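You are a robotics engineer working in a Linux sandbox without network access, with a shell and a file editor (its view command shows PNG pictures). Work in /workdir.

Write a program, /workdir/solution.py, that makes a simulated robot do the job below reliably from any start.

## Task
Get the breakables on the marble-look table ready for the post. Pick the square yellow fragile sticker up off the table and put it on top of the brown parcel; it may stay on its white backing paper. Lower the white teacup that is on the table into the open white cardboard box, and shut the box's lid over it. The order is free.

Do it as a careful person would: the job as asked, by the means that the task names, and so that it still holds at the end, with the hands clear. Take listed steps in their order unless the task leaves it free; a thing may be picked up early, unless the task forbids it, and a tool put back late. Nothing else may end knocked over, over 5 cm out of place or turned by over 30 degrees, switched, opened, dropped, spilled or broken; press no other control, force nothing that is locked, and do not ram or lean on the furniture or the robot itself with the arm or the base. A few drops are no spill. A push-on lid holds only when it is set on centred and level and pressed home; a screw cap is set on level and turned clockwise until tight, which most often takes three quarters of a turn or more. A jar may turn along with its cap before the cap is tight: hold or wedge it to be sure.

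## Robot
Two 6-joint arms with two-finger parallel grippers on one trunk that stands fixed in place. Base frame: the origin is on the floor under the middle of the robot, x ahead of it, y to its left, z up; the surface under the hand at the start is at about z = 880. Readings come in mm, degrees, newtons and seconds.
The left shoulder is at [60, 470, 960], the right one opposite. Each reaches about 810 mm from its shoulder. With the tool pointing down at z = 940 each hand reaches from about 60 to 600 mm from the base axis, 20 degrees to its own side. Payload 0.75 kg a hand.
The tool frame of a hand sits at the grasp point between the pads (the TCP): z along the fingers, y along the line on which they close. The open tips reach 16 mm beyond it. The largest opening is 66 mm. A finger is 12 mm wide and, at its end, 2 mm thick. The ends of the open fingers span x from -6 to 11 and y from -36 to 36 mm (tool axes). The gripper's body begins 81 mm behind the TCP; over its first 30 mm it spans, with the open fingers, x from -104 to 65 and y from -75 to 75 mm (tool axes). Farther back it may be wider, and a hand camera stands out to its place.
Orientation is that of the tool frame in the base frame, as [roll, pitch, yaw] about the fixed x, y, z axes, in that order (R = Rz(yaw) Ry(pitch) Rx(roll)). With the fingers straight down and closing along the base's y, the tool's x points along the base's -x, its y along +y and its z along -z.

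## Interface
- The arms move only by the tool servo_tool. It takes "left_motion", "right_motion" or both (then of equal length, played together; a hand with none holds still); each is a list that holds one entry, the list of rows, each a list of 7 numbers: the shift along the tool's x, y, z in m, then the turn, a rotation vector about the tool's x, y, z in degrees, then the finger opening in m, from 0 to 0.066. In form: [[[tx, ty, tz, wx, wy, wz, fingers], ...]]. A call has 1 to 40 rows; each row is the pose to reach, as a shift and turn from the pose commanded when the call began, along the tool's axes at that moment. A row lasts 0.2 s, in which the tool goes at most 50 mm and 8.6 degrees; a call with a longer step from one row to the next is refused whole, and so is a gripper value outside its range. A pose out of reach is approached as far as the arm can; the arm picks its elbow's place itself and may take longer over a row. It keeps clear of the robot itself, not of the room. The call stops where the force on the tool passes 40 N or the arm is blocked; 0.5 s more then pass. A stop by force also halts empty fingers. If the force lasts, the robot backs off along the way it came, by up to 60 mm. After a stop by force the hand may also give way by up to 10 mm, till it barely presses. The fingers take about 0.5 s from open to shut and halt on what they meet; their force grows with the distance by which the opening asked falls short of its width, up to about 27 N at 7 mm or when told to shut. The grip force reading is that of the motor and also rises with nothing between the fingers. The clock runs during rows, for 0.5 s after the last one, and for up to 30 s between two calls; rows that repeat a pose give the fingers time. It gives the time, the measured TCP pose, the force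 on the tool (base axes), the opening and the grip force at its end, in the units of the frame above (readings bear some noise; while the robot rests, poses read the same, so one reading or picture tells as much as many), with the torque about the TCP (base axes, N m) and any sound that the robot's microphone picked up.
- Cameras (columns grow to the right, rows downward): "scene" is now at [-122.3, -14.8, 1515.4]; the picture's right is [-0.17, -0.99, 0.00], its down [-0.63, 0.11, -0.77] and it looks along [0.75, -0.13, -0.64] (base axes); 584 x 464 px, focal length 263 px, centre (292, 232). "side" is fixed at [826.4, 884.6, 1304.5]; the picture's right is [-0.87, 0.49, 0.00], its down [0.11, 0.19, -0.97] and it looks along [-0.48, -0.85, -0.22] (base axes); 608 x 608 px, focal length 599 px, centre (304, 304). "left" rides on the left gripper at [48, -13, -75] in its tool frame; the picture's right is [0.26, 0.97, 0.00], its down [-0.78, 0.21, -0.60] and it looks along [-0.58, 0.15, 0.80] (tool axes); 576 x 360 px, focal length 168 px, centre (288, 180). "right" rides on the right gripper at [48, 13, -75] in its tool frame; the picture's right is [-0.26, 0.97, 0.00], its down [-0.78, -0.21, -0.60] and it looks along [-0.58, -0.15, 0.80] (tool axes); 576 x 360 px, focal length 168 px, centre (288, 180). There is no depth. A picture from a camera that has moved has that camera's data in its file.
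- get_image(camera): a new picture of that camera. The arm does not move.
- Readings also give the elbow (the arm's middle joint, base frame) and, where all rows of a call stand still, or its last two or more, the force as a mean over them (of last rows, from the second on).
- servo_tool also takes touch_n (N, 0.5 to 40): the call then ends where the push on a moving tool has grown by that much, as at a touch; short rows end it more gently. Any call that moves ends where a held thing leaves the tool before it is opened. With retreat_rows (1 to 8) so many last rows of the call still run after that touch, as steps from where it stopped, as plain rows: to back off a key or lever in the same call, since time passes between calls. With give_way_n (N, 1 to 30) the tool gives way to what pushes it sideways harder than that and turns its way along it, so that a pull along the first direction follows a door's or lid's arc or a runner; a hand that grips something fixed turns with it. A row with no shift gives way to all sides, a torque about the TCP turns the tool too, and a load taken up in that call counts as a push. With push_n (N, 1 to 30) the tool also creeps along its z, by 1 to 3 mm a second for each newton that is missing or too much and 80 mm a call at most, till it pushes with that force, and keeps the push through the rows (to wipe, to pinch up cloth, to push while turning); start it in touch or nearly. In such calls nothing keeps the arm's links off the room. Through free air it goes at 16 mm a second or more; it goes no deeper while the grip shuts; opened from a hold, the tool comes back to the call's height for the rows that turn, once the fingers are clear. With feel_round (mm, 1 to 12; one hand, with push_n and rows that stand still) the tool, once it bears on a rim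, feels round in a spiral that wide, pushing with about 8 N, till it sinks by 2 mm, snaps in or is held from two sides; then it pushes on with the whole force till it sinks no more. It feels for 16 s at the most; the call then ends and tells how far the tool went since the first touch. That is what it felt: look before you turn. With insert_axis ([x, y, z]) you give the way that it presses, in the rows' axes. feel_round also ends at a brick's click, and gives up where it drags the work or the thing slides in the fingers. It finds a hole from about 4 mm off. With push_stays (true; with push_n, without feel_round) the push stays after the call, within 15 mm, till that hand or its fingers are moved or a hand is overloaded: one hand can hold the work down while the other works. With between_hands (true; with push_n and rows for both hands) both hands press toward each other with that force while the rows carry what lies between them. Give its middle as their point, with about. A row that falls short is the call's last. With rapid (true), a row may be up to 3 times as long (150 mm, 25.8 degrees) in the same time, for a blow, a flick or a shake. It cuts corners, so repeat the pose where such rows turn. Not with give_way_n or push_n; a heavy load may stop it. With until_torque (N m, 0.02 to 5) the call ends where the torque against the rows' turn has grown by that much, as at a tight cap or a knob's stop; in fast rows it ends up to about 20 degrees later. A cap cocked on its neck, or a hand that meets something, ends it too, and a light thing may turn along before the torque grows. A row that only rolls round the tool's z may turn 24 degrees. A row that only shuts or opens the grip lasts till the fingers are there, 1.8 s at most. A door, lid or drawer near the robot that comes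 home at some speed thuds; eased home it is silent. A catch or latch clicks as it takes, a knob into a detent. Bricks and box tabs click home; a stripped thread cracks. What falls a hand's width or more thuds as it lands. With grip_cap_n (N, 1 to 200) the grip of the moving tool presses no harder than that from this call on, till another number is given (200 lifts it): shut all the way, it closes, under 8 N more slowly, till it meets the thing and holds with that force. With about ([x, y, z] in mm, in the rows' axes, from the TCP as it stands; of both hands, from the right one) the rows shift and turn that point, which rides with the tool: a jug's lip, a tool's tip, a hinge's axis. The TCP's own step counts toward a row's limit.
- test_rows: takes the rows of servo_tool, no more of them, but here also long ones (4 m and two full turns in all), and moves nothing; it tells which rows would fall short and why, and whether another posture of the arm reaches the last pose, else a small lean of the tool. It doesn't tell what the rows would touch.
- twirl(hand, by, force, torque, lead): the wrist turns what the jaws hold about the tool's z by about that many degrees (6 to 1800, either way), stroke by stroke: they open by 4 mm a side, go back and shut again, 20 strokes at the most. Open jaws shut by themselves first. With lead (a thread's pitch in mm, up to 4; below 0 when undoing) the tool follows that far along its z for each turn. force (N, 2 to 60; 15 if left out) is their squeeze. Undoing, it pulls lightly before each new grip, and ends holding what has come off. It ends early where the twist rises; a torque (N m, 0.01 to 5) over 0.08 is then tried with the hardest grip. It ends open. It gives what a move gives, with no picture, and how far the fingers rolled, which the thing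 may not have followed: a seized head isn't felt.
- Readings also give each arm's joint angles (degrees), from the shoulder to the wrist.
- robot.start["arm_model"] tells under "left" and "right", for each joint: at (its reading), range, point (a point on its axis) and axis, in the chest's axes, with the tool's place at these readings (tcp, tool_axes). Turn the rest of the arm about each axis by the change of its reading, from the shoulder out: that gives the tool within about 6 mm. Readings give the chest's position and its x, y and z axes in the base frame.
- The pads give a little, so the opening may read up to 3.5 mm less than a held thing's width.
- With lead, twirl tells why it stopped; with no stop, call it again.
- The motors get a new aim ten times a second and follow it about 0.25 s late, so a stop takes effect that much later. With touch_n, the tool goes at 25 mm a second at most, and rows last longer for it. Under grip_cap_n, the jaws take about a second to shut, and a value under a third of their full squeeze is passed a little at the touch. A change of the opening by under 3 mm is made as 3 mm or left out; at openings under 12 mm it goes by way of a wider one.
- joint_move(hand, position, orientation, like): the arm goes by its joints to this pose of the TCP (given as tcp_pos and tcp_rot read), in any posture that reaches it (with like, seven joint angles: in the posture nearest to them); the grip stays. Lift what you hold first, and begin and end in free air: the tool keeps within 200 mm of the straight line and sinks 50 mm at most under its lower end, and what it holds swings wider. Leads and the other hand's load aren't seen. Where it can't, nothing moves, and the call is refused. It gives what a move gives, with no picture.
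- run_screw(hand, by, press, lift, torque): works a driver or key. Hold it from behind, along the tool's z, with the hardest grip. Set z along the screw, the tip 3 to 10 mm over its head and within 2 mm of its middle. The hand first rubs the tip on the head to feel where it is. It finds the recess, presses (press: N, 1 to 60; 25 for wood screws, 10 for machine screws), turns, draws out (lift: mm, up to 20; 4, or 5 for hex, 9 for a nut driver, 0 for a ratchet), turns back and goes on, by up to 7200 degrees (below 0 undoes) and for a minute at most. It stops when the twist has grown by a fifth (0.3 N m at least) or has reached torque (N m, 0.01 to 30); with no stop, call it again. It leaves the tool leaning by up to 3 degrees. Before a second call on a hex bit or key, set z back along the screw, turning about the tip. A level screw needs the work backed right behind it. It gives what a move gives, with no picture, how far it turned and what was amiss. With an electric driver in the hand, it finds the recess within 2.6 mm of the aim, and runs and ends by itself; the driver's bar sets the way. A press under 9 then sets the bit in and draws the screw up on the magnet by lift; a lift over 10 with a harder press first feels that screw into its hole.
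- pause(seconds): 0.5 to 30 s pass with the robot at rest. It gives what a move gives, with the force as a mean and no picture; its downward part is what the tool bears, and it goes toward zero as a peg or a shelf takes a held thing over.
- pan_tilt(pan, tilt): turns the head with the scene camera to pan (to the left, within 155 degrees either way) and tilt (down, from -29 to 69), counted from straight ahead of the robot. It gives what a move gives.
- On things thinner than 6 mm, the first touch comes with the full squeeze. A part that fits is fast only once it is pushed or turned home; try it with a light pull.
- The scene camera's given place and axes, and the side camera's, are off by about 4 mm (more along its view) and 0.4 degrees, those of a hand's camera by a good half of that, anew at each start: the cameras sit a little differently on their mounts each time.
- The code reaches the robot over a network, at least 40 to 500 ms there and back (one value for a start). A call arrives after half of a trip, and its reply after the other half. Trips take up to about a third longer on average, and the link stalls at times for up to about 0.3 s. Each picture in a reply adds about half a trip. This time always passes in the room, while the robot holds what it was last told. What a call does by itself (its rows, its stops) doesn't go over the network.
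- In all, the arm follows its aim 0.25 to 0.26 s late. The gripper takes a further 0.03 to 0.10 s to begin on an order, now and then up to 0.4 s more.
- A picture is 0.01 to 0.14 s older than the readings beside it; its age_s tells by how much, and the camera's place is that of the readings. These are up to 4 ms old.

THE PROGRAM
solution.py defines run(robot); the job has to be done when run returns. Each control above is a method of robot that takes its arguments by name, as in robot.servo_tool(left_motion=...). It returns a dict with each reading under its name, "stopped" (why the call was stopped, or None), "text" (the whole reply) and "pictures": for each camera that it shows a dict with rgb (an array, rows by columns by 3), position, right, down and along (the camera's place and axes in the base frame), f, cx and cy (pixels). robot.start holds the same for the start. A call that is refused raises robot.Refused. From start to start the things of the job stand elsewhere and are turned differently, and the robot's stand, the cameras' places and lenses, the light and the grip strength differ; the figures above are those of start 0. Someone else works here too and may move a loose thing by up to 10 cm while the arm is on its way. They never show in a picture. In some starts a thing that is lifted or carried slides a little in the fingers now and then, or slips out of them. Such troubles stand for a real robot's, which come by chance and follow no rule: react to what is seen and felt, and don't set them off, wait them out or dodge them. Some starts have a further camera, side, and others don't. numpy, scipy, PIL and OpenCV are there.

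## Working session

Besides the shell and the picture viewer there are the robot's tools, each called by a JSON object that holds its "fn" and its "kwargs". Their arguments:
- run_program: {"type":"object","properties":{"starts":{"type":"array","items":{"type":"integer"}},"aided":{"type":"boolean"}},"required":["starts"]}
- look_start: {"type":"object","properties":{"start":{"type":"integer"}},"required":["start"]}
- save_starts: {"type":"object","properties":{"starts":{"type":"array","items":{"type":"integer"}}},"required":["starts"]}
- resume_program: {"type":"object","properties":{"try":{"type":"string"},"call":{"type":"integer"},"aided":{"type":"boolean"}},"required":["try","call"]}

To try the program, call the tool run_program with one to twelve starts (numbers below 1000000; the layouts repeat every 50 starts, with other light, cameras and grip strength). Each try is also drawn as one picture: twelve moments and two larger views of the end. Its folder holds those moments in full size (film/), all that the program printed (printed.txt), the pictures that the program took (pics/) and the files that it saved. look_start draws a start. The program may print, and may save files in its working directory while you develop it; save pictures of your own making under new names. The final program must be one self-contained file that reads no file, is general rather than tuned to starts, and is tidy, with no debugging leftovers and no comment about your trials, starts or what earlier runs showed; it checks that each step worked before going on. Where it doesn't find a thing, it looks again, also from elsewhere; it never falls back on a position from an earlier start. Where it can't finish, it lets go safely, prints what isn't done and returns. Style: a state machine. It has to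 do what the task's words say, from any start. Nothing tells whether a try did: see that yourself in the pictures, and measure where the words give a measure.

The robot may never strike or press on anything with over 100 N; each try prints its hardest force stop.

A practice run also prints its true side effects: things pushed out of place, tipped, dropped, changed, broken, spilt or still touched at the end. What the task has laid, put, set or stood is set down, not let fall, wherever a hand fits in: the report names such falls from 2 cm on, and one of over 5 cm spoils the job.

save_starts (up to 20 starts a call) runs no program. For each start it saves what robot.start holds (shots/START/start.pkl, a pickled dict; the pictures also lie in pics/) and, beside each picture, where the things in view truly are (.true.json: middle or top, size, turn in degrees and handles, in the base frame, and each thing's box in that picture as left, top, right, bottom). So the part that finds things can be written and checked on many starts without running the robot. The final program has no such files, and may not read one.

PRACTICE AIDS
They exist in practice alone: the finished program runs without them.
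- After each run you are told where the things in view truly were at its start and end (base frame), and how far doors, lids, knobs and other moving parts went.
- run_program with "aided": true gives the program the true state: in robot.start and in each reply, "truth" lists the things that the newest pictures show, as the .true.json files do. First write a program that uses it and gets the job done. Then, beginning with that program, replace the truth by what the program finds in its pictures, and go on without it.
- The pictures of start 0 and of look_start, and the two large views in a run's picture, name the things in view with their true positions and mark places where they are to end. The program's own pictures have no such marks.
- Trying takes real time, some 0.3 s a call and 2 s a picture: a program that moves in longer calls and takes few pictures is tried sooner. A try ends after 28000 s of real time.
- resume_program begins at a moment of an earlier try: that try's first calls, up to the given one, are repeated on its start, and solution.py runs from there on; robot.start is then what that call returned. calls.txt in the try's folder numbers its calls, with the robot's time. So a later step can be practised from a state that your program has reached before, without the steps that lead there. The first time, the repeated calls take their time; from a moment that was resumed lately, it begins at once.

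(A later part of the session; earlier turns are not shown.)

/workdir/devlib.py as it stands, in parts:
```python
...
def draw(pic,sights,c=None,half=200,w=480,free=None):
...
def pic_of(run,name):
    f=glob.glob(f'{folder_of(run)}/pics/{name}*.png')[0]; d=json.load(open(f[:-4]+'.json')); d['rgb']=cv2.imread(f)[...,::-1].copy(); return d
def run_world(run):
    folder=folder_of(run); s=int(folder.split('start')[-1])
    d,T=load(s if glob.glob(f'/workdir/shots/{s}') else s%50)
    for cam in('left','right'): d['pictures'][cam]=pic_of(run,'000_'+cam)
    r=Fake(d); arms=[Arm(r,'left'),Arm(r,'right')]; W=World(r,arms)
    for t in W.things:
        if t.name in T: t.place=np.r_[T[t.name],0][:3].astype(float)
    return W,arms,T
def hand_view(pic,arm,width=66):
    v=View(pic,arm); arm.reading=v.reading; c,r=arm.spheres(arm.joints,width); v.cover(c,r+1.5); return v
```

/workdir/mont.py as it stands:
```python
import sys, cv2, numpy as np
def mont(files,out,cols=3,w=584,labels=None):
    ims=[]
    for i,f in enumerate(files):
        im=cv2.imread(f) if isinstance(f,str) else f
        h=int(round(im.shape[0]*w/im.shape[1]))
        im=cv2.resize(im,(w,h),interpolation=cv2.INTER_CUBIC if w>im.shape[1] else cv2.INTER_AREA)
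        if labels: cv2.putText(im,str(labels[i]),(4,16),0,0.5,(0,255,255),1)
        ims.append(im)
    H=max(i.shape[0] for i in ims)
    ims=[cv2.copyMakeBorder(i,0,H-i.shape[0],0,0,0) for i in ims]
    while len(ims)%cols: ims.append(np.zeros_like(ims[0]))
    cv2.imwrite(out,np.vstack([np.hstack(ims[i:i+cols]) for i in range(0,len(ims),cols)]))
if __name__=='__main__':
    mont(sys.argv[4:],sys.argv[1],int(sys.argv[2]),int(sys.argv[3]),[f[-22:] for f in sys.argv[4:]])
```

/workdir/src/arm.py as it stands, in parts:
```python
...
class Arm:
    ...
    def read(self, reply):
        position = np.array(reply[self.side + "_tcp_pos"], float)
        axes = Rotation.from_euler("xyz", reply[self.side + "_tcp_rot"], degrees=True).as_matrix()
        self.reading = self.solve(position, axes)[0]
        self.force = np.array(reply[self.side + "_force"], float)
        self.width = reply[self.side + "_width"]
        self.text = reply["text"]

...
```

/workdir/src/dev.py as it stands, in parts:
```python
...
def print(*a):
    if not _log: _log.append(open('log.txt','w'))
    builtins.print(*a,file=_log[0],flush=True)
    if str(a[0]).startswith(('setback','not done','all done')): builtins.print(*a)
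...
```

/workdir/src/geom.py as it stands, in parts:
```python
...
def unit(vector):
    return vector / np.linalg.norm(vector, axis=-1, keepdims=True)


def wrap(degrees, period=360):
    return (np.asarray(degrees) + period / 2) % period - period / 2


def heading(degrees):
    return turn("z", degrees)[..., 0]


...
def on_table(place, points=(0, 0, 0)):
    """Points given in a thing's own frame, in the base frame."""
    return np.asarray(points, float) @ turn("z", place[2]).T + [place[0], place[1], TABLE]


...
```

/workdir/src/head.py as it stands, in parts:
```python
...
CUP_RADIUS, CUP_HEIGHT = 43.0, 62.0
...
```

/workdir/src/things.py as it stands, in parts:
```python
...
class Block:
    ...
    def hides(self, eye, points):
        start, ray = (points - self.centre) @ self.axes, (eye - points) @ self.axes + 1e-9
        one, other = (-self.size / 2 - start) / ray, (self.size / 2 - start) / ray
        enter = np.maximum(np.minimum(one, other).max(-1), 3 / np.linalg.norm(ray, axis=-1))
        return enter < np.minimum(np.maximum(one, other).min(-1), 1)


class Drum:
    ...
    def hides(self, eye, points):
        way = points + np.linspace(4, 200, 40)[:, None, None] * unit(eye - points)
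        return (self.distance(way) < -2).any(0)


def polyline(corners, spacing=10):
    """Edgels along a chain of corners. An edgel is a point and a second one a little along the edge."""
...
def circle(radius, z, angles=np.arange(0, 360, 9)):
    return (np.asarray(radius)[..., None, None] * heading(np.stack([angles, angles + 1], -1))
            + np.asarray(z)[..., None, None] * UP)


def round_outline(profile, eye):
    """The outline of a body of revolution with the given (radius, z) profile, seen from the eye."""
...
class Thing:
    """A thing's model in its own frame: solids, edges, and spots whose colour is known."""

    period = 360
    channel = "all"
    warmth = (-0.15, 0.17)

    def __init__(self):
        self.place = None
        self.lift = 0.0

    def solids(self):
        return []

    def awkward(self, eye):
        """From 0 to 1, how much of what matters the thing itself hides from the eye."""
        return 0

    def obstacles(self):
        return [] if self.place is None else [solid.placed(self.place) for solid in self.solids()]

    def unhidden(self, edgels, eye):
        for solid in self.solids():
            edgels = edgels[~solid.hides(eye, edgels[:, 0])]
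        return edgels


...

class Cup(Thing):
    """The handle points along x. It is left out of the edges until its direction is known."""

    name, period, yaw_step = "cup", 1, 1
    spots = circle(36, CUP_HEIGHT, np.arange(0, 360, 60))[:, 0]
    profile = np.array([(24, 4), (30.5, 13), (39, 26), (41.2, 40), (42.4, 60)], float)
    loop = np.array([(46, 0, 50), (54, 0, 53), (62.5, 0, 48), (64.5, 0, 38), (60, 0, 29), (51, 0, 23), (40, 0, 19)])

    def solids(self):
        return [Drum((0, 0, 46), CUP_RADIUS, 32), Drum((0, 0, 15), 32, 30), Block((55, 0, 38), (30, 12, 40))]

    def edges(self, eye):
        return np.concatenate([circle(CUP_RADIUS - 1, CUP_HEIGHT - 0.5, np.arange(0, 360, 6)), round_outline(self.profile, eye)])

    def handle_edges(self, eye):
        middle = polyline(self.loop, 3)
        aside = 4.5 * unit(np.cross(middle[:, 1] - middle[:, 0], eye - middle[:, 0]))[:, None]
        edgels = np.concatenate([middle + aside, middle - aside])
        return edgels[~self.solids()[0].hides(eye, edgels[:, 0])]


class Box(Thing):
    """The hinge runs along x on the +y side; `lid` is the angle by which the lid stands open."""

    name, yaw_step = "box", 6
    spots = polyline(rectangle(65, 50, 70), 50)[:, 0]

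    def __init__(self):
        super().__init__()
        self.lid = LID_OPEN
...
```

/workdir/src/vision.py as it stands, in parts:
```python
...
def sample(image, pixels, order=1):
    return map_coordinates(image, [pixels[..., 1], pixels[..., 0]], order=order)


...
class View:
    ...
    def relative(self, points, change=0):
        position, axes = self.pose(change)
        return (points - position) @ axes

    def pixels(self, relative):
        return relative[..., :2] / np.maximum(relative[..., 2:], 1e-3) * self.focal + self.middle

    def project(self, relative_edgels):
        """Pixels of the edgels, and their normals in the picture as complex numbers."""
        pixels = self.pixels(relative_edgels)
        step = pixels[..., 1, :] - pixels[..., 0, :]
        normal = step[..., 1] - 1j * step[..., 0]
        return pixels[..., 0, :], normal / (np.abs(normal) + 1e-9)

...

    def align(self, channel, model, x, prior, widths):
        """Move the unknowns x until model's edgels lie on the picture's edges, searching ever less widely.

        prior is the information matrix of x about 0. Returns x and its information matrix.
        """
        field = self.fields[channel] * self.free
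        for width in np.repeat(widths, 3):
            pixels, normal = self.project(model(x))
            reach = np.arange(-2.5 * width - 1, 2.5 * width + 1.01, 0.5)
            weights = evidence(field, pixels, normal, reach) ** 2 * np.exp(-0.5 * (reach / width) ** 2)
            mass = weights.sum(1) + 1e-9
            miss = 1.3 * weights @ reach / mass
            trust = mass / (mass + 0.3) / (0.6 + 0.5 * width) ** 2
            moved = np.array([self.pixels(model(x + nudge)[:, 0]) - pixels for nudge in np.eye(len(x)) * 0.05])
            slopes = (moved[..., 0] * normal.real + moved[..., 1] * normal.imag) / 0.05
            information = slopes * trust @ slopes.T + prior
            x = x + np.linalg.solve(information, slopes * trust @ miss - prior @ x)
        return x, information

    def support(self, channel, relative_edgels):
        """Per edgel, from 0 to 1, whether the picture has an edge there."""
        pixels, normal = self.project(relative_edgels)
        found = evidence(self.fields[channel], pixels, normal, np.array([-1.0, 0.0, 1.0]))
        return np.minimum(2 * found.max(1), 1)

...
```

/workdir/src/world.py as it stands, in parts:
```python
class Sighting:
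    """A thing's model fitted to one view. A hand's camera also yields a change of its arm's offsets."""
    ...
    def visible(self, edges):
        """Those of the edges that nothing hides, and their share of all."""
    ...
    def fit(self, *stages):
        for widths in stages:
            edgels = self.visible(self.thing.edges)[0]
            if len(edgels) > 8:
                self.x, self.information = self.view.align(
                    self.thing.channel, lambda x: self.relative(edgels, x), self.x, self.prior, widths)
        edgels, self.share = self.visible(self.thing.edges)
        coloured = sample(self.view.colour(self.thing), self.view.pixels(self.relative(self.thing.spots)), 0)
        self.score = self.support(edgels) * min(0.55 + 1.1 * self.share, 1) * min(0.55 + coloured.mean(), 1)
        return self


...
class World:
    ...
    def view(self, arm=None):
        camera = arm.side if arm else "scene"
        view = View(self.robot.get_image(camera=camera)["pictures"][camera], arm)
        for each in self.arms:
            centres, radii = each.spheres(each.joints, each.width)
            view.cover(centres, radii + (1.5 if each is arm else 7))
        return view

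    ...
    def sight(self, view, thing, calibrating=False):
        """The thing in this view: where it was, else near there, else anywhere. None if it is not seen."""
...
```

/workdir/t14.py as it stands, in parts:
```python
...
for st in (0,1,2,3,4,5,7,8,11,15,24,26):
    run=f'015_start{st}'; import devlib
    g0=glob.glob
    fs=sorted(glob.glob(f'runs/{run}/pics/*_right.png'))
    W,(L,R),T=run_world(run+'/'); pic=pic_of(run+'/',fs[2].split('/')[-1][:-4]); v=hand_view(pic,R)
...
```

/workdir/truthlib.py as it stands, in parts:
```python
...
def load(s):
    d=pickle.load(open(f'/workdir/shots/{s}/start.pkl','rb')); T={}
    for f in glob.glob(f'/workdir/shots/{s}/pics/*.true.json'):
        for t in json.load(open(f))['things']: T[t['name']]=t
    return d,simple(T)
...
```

View /workdir/tmp/a.png

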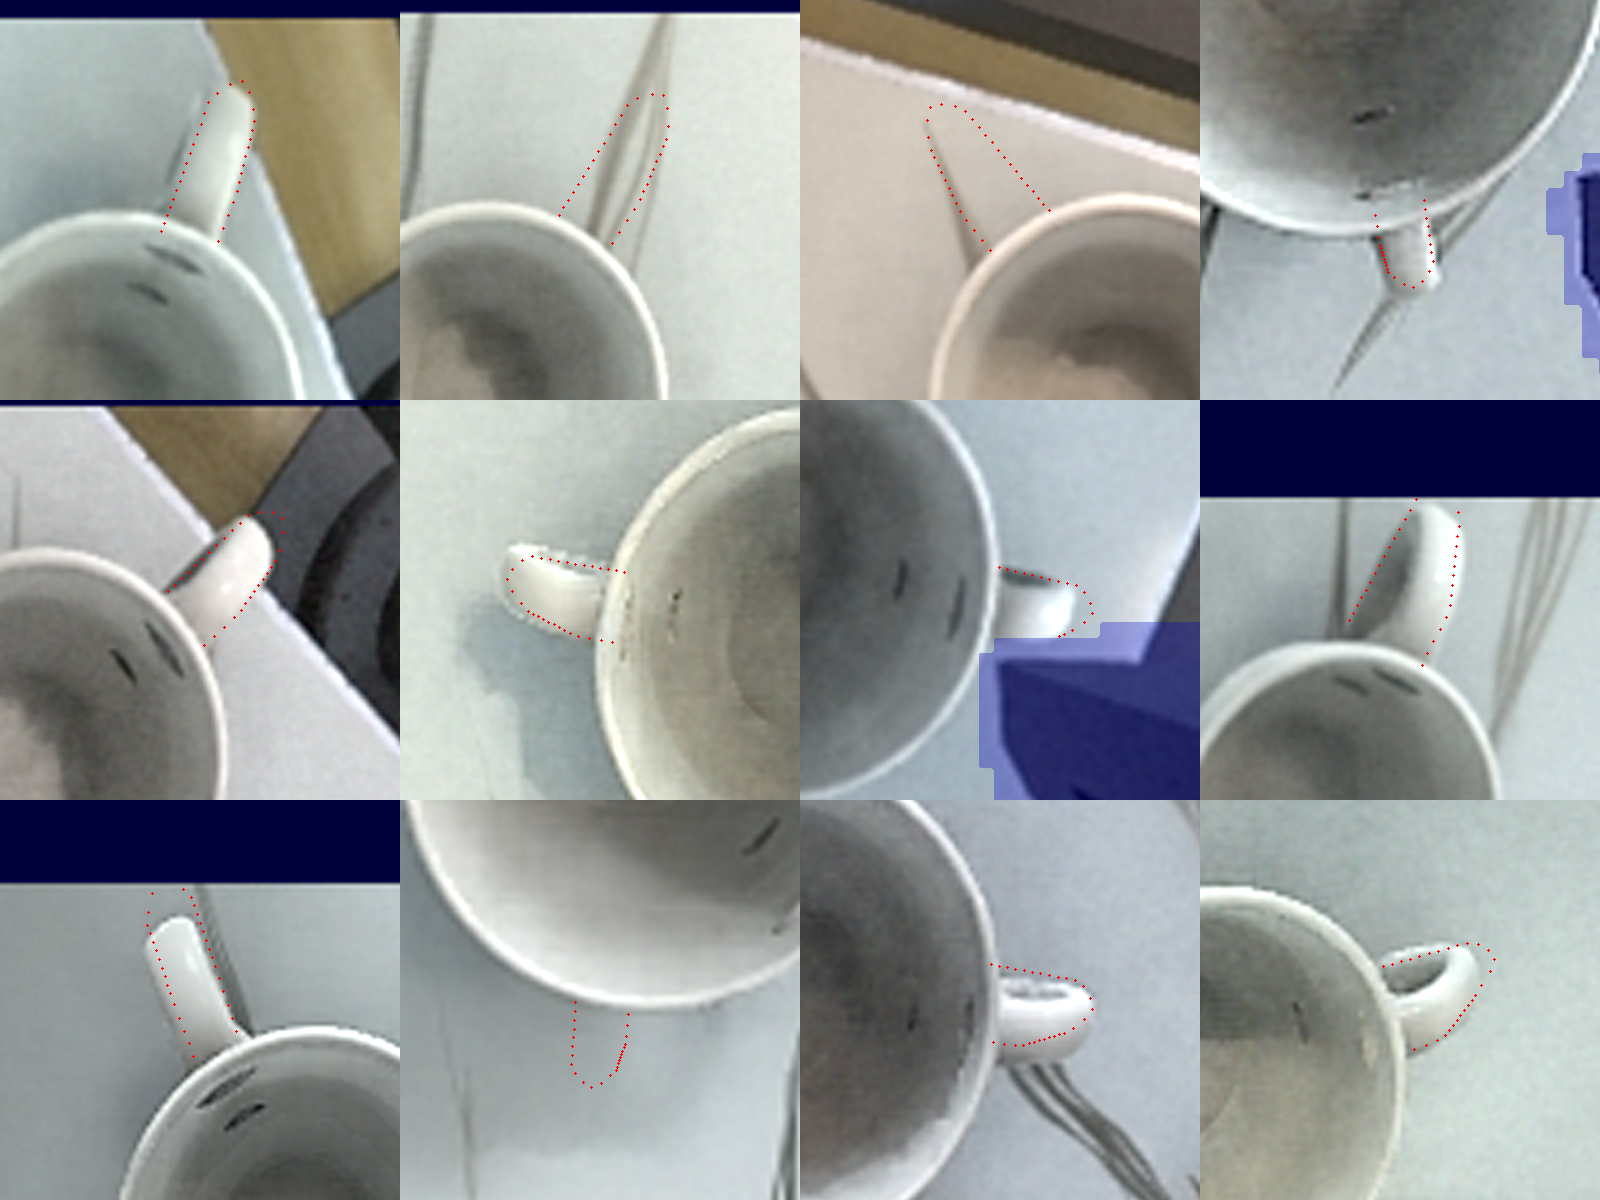

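```bash
cd /workdir; export OMP_NUM_THREADS=1; cat > t15.py <<'E'
from devlib import *
data=[]
for st in (0,1,2,3,4,5,7,8,11,15,24,26):
  for k in (2,3):
    run=f'015_start{st}'; fs=sorted(glob.glob(f'runs/{run}/pics/*_right.png'))
    W,(L,R),T=run_world(run); pic=pic_of(run,fs[k].split('/')[-1][:-4]); v=hand_view(pic,R,66 if k==2 else 30)
    if k==3 and st in(3,8,15,24): T['cup'][2]={3:76,8:-164,15:92,24:85}[st]
    s=W.sight(v,W.cup,True)
    if s is None: print('none',st,k); continue
    print(st,k,s.place,round(s.score,2),round(s.share,2),s.change)
    W.cup.place=s.place; R.offset+=s.change
    data.append((st,W,pic,Sighting(v,W.cup,W.cup.place,s.others),T['cup'][2]))
def make(P):
    cx,cz,a,b,sk,w,r=P; t=np.radians(np.arange(0,360,15))
    pts=np.concatenate([np.column_stack([cx+(a-dr)*np.cos(t)+sk*np.sin(t),0*t+y,cz+(b-dr)*np.sin(t)]) for dr,y in((0,w-r),(0,r-w),(r,w),(r,-w))])
    def edges(eye):
        flat=(pts[:,:2]-eye[:2])/(eye[2]-pts[:,2:]); h=cv2.convexHull(flat.astype(np.float32)*1000,returnPoints=False)[:,0]
        e=polyline(pts[np.r_[h,h[0]]],2)
        return e[~Drum((0,0,50),CUP_RADIUS+3,26).hides(eye,e[:,0]+50*unit(e[:,0]-eye))]
    return edges
def score(s,edges):
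    e=s.visible(edges)[0]
    if len(e)<4: return 0
    rel=s.relative(e); px,n=s.view.project(rel); sup=s.view.support('all',rel)
    out=np.exp(1j*np.angle(n.sum())); a=np.degrees(np.angle(n/out))
    parts=[sup[m].sum()/(m.sum()+1) for m in(a<-45,abs(a)<=45,a>45)]
    return np.prod(np.array(parts)+.1)**(1/3)-.1
def scan(s,edges,yaws):
    o=[]
    for s.guess[2] in yaws: o.append(score(s,edges))
    return np.array(o)
def cost(P):
    ed=make(P); return -np.mean([scan(s,ed,t+np.arange(-7.5,9,1.5)).max() for st,W,pic,s,t in data])
P=np.array([48,42,19,16,3,6,2.5])
print(cost(P)); rng=np.random.default_rng(0); best=cost(P); t0=time.time()
while time.time()-t0<240:
    Q=P+rng.normal(size=7)*np.r_[[1.5]*5,.5,.5]*(rng.random(7)<.5); Q[6]=np.clip(Q[6],.3,Q[5]-.2); c=cost(Q)
    if c<best: best,P=c,Q
print(best,P); ed=make(P); ims=[]
for st,W,pic,s,t in data:
    Y=np.arange(0,360,2.); sc=scan(s,ed,Y); y=Y[sc.argmax()]
    print(st,'err',wrap(y-t).round(),'best %.2f'%sc.max(),'second %.2f'%sc[abs(wrap(Y-y))>20].max())
    s.guess[2]=y; W.cup.edges=ed; ims.append(draw(pic,[s],c=on_table(s.place,(52,0,40)),half=45,w=300))
mont(ims,'tmp/a.png',6,300)
E
python3 t15.py
```

```text
0 2 [ 318.4 -397.  -144. ] 0.94 1.0 [-0.  -1.3 -2.1  0.8  1.1 -0. ]
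0 3 [ 315.4 -401.3 -144. ] 0.94 0.82 [-0.   0.1  0.5  1.  -0.9  0.2]
1 2 [ 318.9 -319.2  109. ] 0.96 1.0 [-0.   0.   0.2  0.2 -1.2 -0. ]
1 3 [ 312.3 -325.5  109. ] 0.93 0.74 [ 0.   0.1  0.1 -0.5  0.5 -0.1]
2 2 [ 287.1 -373.1   32. ] 0.86 1.0 [ 0.2 -1.4 -2.3 -3.5  0.  -0.4]
2 3 [ 263.5 -342.2   32. ] 0.9 0.68 [-0.  -0.4 -0.4  2.  -0.5  0.1]
3 2 [ 350.6 -229.6   74. ] 0.87 1.0 [ 0.1 -0.8 -0.8 -5.  -0.1 -0.1]
3 3 [ 335.3 -138.6    0. ] 0.92 0.71 [ 0.1  0.5  0.5 -1.4 -0.1 -0. ]
4 2 [ 321.1 -372.9  170. ] 0.94 1.0 [-0.   0.1  0.2  1.8 -0.7  0. ]
4 3 [ 313.4 -362.1  170. ] 0.95 0.77 [-0.1  0.1 -0.1  4.8  1.1  0.5]
5 2 [ 272.3 -203.   -68. ] 0.85 1.0 [ 0.1 -0.5 -0.7 -3.2  0.6 -0.1]
5 3 [ 269.3 -187.9  -68. ] 0.93 0.82 [ 0.   0.1  0.2 -0.9 -2.5  0.4]
7 2 [ 312.9 -131.6 -175. ] 0.96 1.0 [-0.1  0.1  0.1  0.1 -1.  -0. ]
7 3 [ 300.4 -149.2 -175. ] 0.94 0.83 [-0.1 -0.1  0.2  0.1  2.9 -0.4]
8 2 [ 370.2 -307.8 -162. ] 0.95 1.0 [-0.1  0.3  0.4  5.1 -0.2  0.3]
8 3 [ 361.1 -250.1    0. ] 0.96 0.68 [-0.1  0.   0.   2.9  0.   0.2]
11 2 [ 317.1 -354.5 -144. ] 0.78 1.0 [-0.  -1.2 -1.8  0.2 -0.  -0. ]
11 3 [ 314.1 -370.1 -144. ] 0.96 0.75 [ 0.   0.2  0.2 -2.7 -0.7  0. ]
15 2 [ 263.1 -240.6   81. ] 0.77 1.0 [-0.  -0.9 -1.2 -1.5  1.9 -0.2]
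15 3 [ 334.2 -268.9    0. ] 0.91 0.85 [ 0.   0.3  0.5 -1.3 -0.9 -0.4]
24 2 [ 368.1 -190.2   87. ] 0.88 1.0 [ 0.2 -0.8 -1.  -3.5 -2.9 -0.1]
24 3 [ 385.  -148.6    0. ] 0.95 0.47 [ 0.   0.1  0.1 -0.4 -1.6 -0. ]
26 2 [ 344.6 -148.5   85. ] 0.95 1.0 [-0.1  0.2  0.4  1.6 -0.5  0.7]
26 3 [ 361.7 -153.9   85. ] 0.85 0.73 [ 0.1 -0.9 -0.7 -3.7  1.2 -0.4]
-0.36010011075173326
-0.4263725078525853 [47.7 37.1 19.  18.6  3.6  5.   2. ]
0 err 6.0 best 0.53 second 0.15
0 err 2.0 best 0.84 second 0.22
1 err 1.0 best 0.41 second 0.24
1 err 3.0 best 0.74 second 0.27
2 err -160.0 best 0.22 second 0.13
2 err -4.0 best 0.26 second 0.24
3 err 144.0 best 0.28 second 0.18
3 err 2.0 best 0.50 second 0.23
4 err -2.0 best 0.68 second 0.16
4 err -4.0 best 0.59 second 0.25
5 err 4.0 best 0.22 second 0.15
5 err 0.0 best 0.59 second 0.21
7 err -3.0 best 0.26 second 0.15
7 err -1.0 best 0.57 second 0.18
8 err -2.0 best 0.75 second 0.22
8 err -168.0 best 0.19 second 0.14
11 err -2.0 best 0.67 second 0.12
11 err -2.0 best 0.55 second 0.12
15 err -113.0 best 0.20 second 0.16
15 err 0.0 best 0.53 second 0.31
24 err 13.0 best 0.27 second 0.16
24 err 19.0 best 0.20 second 0.17
26 err 1.0 best 0.61 second 0.23
26 err -145.0 best 0.16 second 0.14
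```

View /workdir/tmp/a.png

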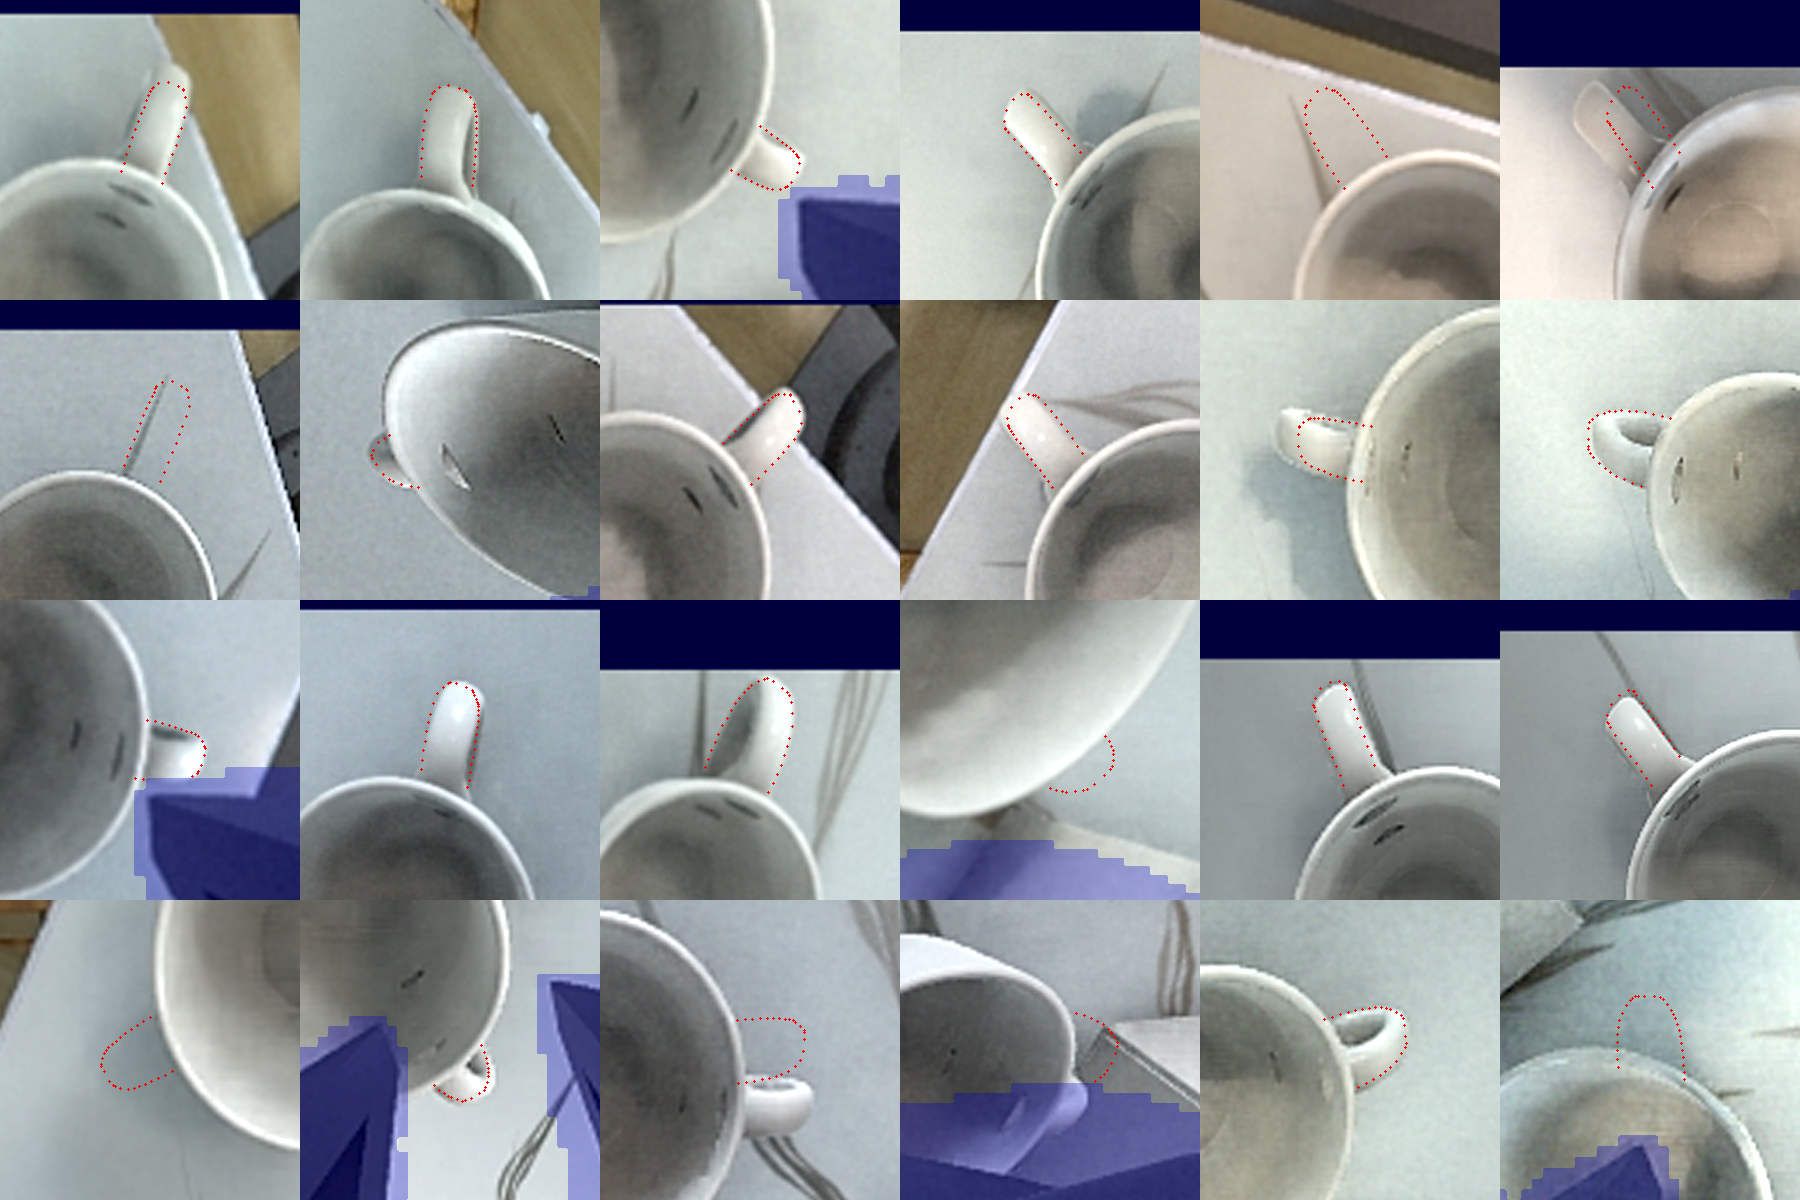

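```bash
cd /workdir; export OMP_NUM_THREADS=1; python3 - <<'E'
import json,glob
for s in (0,5,11,24):
    for f in glob.glob(f'/workdir/shots/{s}/pics/*scene.true.json'):
        print([ (t['size'],t['foot_top_z']) for t in json.load(open(f))['things'] if t['name']=='teacup'])
E
cat > t16.py <<'E'
from devlib import *
ims=[]
for st in (0,1,2,3,4,5,7,8,11,15,24,26):
  for k in (2,3):
    run=f'015_start{st}'; fs=sorted(glob.glob(f'runs/{run}/pics/*_right.png'))
    W,(L,R),T=run_world(run); 
    v=hand_view(pic_of(run,fs[1].split('/')[-1][:-4]),R); b=W.sight(v,W.box,True); R.offset+=b.change; R.doubt=np.linalg.inv(b.information)[3:,3:]+np.eye(6)*.3**2
    pic=pic_of(run,fs[k].split('/')[-1][:-4]); v=hand_view(pic,R,66 if k==2 else 30)
    s=W.sight(v,W.cup,True)
    rr=np.arange(36,47.1,.5); ang=np.arange(0,360,4)
    P=np.array([circle(r,61.,ang)[:,0] for r in rr]); px=v.pixels(s.relative(P)); g=sample(v.grey,px); ok=(sample(v.free,px,0)>0).all(0)
    prof=g[:,ok].mean(1); d=np.gradient(prof)
    print(st,k,'box %.2f'%b.score,b.change,'cup %.2f'%s.score,s.change,'rise',rr[d.argmax()],'fall',rr[d.argmin()],'peak',rr[prof.argmax()],(d.max()*100).round(),(d.min()*100).round())
    ims.append(draw(pic,[s],c=on_table(s.place,(0,0,50)),half=65,w=300))
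mont(ims,'tmp/a.png',6,300)
E
python3 t16.py
```

```text
[([112.0, 86.0, 62.0], [880.0, 942.0])]
[([112.0, 86.0, 62.0], [880.0, 942.0])]
[([112.0, 86.0, 62.0], [880.0, 942.0])]
[([112.0, 86.0, 62.0], [880.0, 942.0])]
0 2 box 0.94 [-0.  -0.1 -0.1  0.7  0.1  0.3] cup 0.92 [-0.   1.4 -3.9  0.2  2.1 -0.5] rise 41.5 fall 47.0 peak 45.0 5.0 -0.0
0 3 box 0.94 [-0.  -0.1 -0.1  0.7  0.1  0.3] cup 0.94 [-0.  -0.5  1.   0.1 -0.6 -0.3] rise 42.0 fall 44.0 peak 43.5 5.0 -4.0
1 2 box 0.92 [ 0.1 -0.1 -0.  -0.8  0.2  0.1] cup 0.96 [ 0.  -0.2  0.5  0.1 -0.3  0. ] rise 36.0 fall 44.0 peak 42.5 2.0 -3.0
1 3 box 0.92 [ 0.1 -0.1 -0.  -0.8  0.2  0.1] cup 0.93 [ 0.  -0.2  0.6  0.  -0.2 -0. ] rise 42.0 fall 44.5 peak 43.0 4.0 -7.0
2 2 box 0.92 [-0.2  0.2  0.2  5.7 -0.9  1.3] cup 0.95 [-0.1 -0.2  0.5  0.2  0.  -0.5] rise 41.5 fall 44.0 peak 42.5 2.0 -5.0
2 3 box 0.92 [-0.2  0.2  0.2  5.7 -0.9  1.3] cup 0.93 [-0.   0.6 -1.2  0.1  0.9 -0.9] rise 40.5 fall 42.5 peak 41.5 4.0 -3.0
3 2 box 0.89 [ 0.   0.2  0.2 -1.7 -0.8 -0.4] cup 0.94 [-0.   0.   0.2  0.2 -0.1 -0.5] rise 42.0 fall 43.5 peak 42.5 3.0 -9.0
3 3 box 0.89 [ 0.   0.2  0.2 -1.7 -0.8 -0.4] cup 0.93 [ 0.   0.1  0.4 -0.   0.1  0.3] rise 41.0 fall 42.5 peak 42.0 7.0 -6.0
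4 2 box 0.92 [-0.1 -0.2 -0.1  3.   0.5  0.1] cup 0.94 [-0.  -0.4  1.1 -0.1 -0.6 -0.5] rise 40.0 fall 44.0 peak 42.5 3.0 -3.0
4 3 box 0.92 [-0.1 -0.2 -0.1  3.   0.5  0.1] cup 0.95 [-0.1 -0.1  0.3  0.4  0.3  0.8] rise 42.0 fall 44.5 peak 43.5 10.0 -10.0
5 2 box 0.84 [ 0.  -0.3 -0.1 -0.   1.  -0.3] cup 0.91 [-0.  -0.5  1.9 -0.1 -0.9  0.2] rise 40.0 fall 42.5 peak 41.5 4.0 -5.0
5 3 box 0.84 [ 0.  -0.3 -0.1 -0.   1.  -0.3] cup 0.93 [-0.  -0.5  1.2  0.  -1.2 -0.5] rise 42.0 fall 44.0 peak 43.5 6.0 -6.0
7 2 box 0.93 [-0.  -0.2  0.3 -0.4  2.9 -1.5] cup 0.96 [-0.1  0.1  0.3 -0.2 -0.6 -0.7] rise 40.0 fall 44.5 peak 41.0 3.0 -2.0
7 3 box 0.93 [-0.  -0.2  0.3 -0.4  2.9 -1.5] cup 0.94 [-0.1  0.1  0.1  0.1  0.2  0.1] rise 42.0 fall 44.0 peak 43.0 9.0 -9.0
8 2 box 0.91 [-0.2 -0.5 -0.1  3.5  1.9 -0.8] cup 0.95 [-0.1 -0.4  1.2  0.4 -1.  -1. ] rise 41.0 fall 45.0 peak 43.5 4.0 -4.0
8 3 box 0.91 [-0.2 -0.5 -0.1  3.5  1.9 -0.8] cup 0.96 [ 0.  -0.4  1.2  0.1 -1.  -0.8] rise 40.5 fall 42.5 peak 41.5 3.0 -5.0
11 2 box 0.93 [ 0.   0.  -0.  -0.9 -0.2 -0.3] cup 0.86 [ 0.   0.9 -2.4 -0.3  0.8  0.8] rise 40.5 fall 42.0 peak 41.5 6.0 -1.0
11 3 box 0.93 [ 0.   0.  -0.  -0.9 -0.2 -0.3] cup 0.95 [ 0.1 -0.4  0.9 -0.6 -0.4  1.7] rise 41.5 fall 43.0 peak 42.0 7.0 -6.0
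15 2 box 0.94 [ 0.1  0.1  0.3 -2.3  0.8  1.1] cup 0.96 [-0.  -0.1  0.3  0.  -0.1 -0.1] rise 36.0 fall 43.5 peak 42.5 2.0 -7.0
15 3 box 0.94 [ 0.1  0.1  0.3 -2.3  0.8  1.1] cup 0.92 [ 0.  -0.2  0.5  0.  -1.5  1.2] rise 42.0 fall 44.0 peak 43.5 7.0 -6.0
24 2 box 0.88 [-0.1 -0.1 -0.1  0.2  0.6  0.8] cup 0.96 [-0.   0.   0.7 -0.  -0.3  0.1] rise 42.0 fall 43.5 peak 42.5 4.0 -9.0
24 3 box 0.88 [-0.1 -0.1 -0.1  0.2  0.6  0.8] cup 0.94 [ 0.1 -0.2  0.5 -0.9 -1.1  1.7] rise 42.0 fall 44.0 peak 43.0 20.0 -6.0
26 2 box 0.89 [-0.2  0.3  0.2  3.1 -0.4  0.2] cup 0.96 [-0.1 -0.1  0.  -0.1 -0.2  0.5] rise 41.5 fall 44.5 peak 43.0 4.0 -6.0
26 3 box 0.89 [-0.2  0.3  0.2  3.1 -0.4  0.2] cup 0.89 [-0.1 -0.1 -0.2 -0.5 -0.1  1.3] rise 42.0 fall 44.0 peak 43.0 4.0 -5.0
```

View /workdir/tmp/a.png

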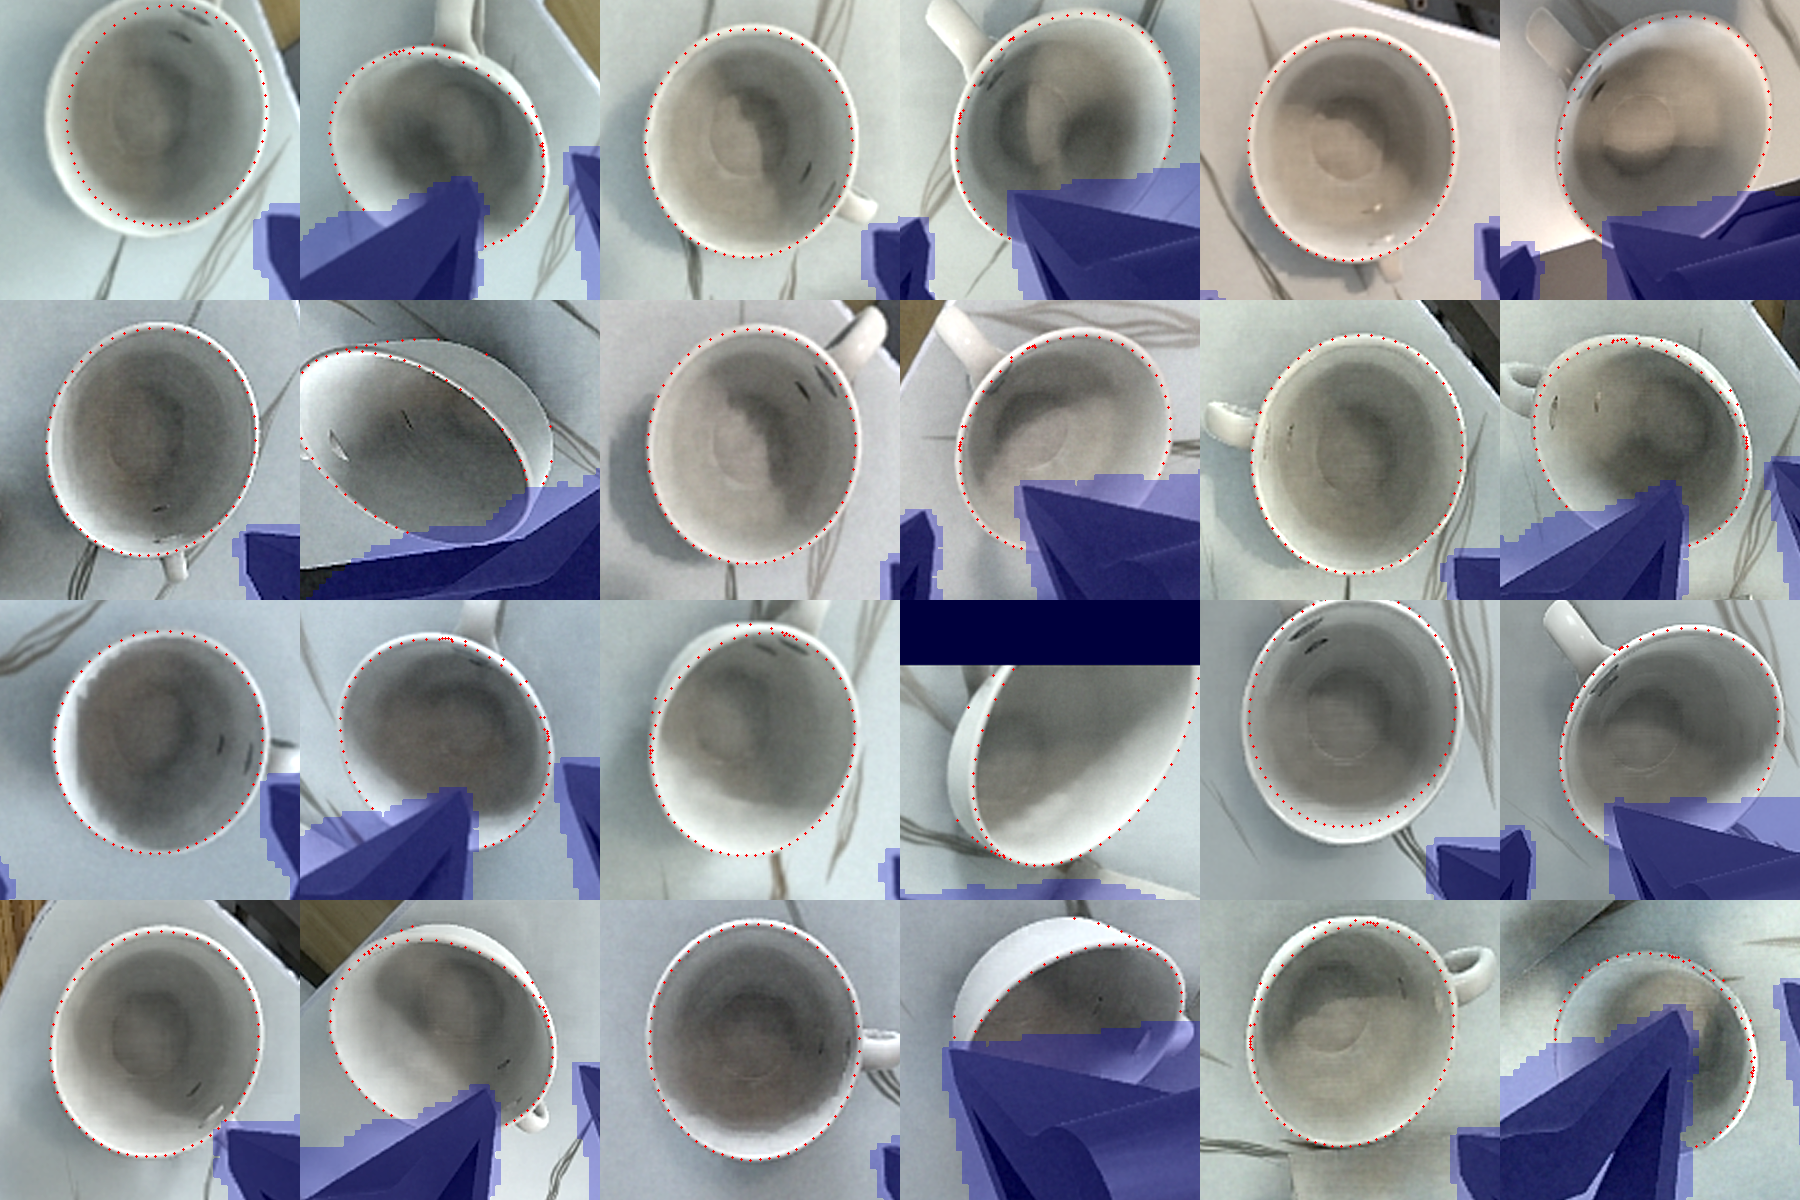

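```bash
cd /workdir; export OMP_NUM_THREADS=1; python3 - <<'E'
s=open('src/things.py').read()
a=s.index('class Cup(Thing)'); b=s.index('class Box(Thing)')
s=s[:a]+'''class Cup(Thing):
    """The handle points along x. It is left out of the edges, and sought once the cup is found."""

    name, period, yaw_step, weight = "cup", 1, 1, 5
    spots = circle(36, CUP_HEIGHT, np.arange(0, 360, 60))[:, 0]
    profile = np.array([(24, 4), (30.5, 13), (39, 26), (41.2, 40), (42.4, 60)], float)
    handle = np.array([(48 + (20 - inset) * c + 3.5 * s, side * y, 38 + (18 - inset) * s)
                       for c, s, _ in heading(np.arange(0, 360, 15)) for inset, y in ((0, 3.3), (2, 5.3)) for side in (1, -1)])

    def solids(self):
        return [Drum((0, 0, 46), CUP_RADIUS, 32), Drum((0, 0, 15), 32, 30), Block((55, 0, 38), (30, 12, 40))]

    def edges(self, eye):
        rims = [circle(CUP_RADIUS, CUP_HEIGHT - 1), circle(CUP_RADIUS - 2.3, CUP_HEIGHT - 0.5)]
        return np.concatenate(rims + [round_outline(self.profile, eye)])

    def handle_edges(self, eye):
        """The handle's outline, where it stands out against the table."""
        flat = (self.handle[:, :2] - eye[:2]) / (eye[2] - self.handle[:, 2:])
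        hull = cv2.convexHull(1000 * flat.astype(np.float32), returnPoints=False)[:, 0]
        edgels = polyline(self.handle[np.r_[hull, hull[0]]], 2)
        return edgels[~Drum((0, 0, 50), CUP_RADIUS + 3, 26).hides(eye, edgels[:, 0] + 50 * unit(edgels[:, 0] - eye))]


'''+s[b:]
s=s.replace('''    period = 360
    channel = "all"
''','''    period = 360
    weight = 30
    channel = "all"
''')
open('src/things.py','w').write(s)
s=open('src/vision.py').read()
s=s.replace('def align(self, channel, model, x, prior, widths):','def align(self, channel, model, x, prior, widths, weight=30):')
s=s.replace('''prior is the information matrix of x about 0. Returns x and its information matrix.''','''prior is the information matrix of x about 0, and the edgels count as at most `weight`
        independent measurements. Returns x and its information matrix.''')
s=s.replace("trust = mass / (mass + 0.3) / (0.6 + 0.5 * width) ** 2","trust = mass / (mass + 0.3) / (0.6 + 0.5 * width) ** 2 * min(weight / len(mass), 1)")
open('src/vision.py','w').write(s)
s=open('src/world.py').read()
s=s.replace("self.x, self.prior, widths)","self.x, self.prior, widths, self.thing.weight)")
open('src/world.py','w').write(s)
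E
sed -i "s/^    rr=.*//; s/^    P=np.*//; s/^    prof=.*//; s/,'rise'.*/,'dz %.1f'%(v.pose(s.change)[0][2]-v.pose()[0][2]))/" t16.py; python3 t16.py
```

```text
0 2 box 0.94 [-0.  -0.1 -0.1  0.7  0.1  0.3] cup 0.88 [-0.  -0.1  0.2 -0.  -0.1  0. ] dz -0.7
0 3 box 0.94 [-0.  -0.1 -0.1  0.7  0.1  0.3] cup 0.91 [-0.  -0.3  0.7 -0.  -0.2  0.1] dz -2.4
1 2 box 0.92 [ 0.  -0.  -0.1 -0.5  0.   0.1] cup 0.95 [ 0.  -0.1  0.4  0.  -0.1  0. ] dz -1.3
1 3 box 0.92 [ 0.  -0.  -0.1 -0.5  0.   0.1] cup 0.90 [-0.  -0.1  0.4  0.2 -0.2  0.1] dz -1.3
2 2 box 0.92 [-0.2  0.2  0.1  5.  -0.8  1.1] cup 0.93 [-0.1 -0.2  0.5 -0.  -0.1 -0.1] dz -1.4
2 3 box 0.92 [-0.2  0.2  0.1  5.  -0.8  1.1] cup 0.88 [-0.   0.2 -0.5 -0.   0.3 -0. ] dz 1.6
3 2 box 0.90 [ 0.   0.2  0.2 -1.5 -0.7 -0.4] cup 0.88 [-0.   0.   0.2  0.  -0.1  0. ] dz -1.3
3 3 box 0.90 [ 0.   0.2  0.2 -1.5 -0.7 -0.4] cup 0.78 [ 0.   0.   0.3 -0.4  0.   0.7] dz -1.6
4 2 box 0.92 [-0.1 -0.1 -0.1  2.6  0.3  0.1] cup 0.92 [-0.  -0.2  0.6 -0.2 -0.3  0. ] dz -2.0
4 3 box 0.92 [-0.1 -0.1 -0.1  2.6  0.3  0.1] cup 0.91 [-0.  -0.2  0.4 -0.1 -0.2  0.2] dz -1.7
5 2 box 0.91 [ 0.1  0.1 -0.  -1.6 -0.4 -0.3] cup 0.83 [ 0.  -0.1  0.5 -0.  -0.3  0. ] dz -2.0
5 3 box 0.91 [ 0.1  0.1 -0.  -1.6 -0.4 -0.3] cup 0.89 [ 0.  -0.1  0.5  0.1 -0.3 -0.2] dz -1.7
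7 2 box 0.93 [-0.  -0.2  0.3 -0.7  2.4 -1.3] cup 0.95 [-0.   0.1  0.1 -0.1 -0.2 -0.1] dz -1.0
7 3 box 0.93 [-0.  -0.2  0.3 -0.7  2.4 -1.3] cup 0.90 [-0.1  0.1  0.1 -0.  -0.2 -0.3] dz -1.5
8 2 box 0.90 [-0.2 -0.4 -0.1  3.5  1.8 -0.8] cup 0.88 [-0.1 -0.1  0.4 -0.1 -0.2  0. ] dz -1.6
8 3 box 0.90 [-0.2 -0.4 -0.1  3.5  1.8 -0.8] cup 0.92 [ 0.  -0.1  0.4 -0.1  0.1  0.5] dz -1.5
11 2 box 0.93 [ 0.   0.  -0.  -0.8 -0.2 -0.2] cup 0.83 [-0.  -0.2  0.7 -0.1 -0.3  0.1] dz -2.4
11 3 box 0.93 [ 0.   0.  -0.  -0.8 -0.2 -0.2] cup 0.87 [ 0.  -0.3  0.8 -0.2 -0.4  0.4] dz -2.9
15 2 box 0.94 [ 0.1  0.1  0.4 -2.2  0.8  1. ] cup 0.94 [-0.  -0.1  0.4  0.1 -0.2  0. ] dz -1.5
15 3 box 0.94 [ 0.1  0.1  0.4 -2.2  0.8  1. ] cup 0.88 [-0.  -0.   0.1  0.   0.1 -0.1] dz -0.4
24 2 box 0.88 [-0.  -0.1 -0.1  0.1  0.5  0.8] cup 0.92 [-0.   0.1  0.4 -0.  -0.3  0.1] dz -2.7
24 3 box 0.88 [-0.  -0.1 -0.1  0.1  0.5  0.8] cup 0.89 [-0.  -0.   0.1 -0.1 -0.1  0.1] dz -0.3
26 2 box 0.90 [-0.2  0.2  0.2  2.8 -0.1  0.3] cup 0.92 [-0.1 -0.1  0.3  0.  -0.  -0.2] dz -1.2
26 3 box 0.90 [-0.2  0.2  0.2  2.8 -0.1  0.3] cup 0.85 [-0.1 -0.  -0.  -0.1  0.1  0. ] dz 0.5
```

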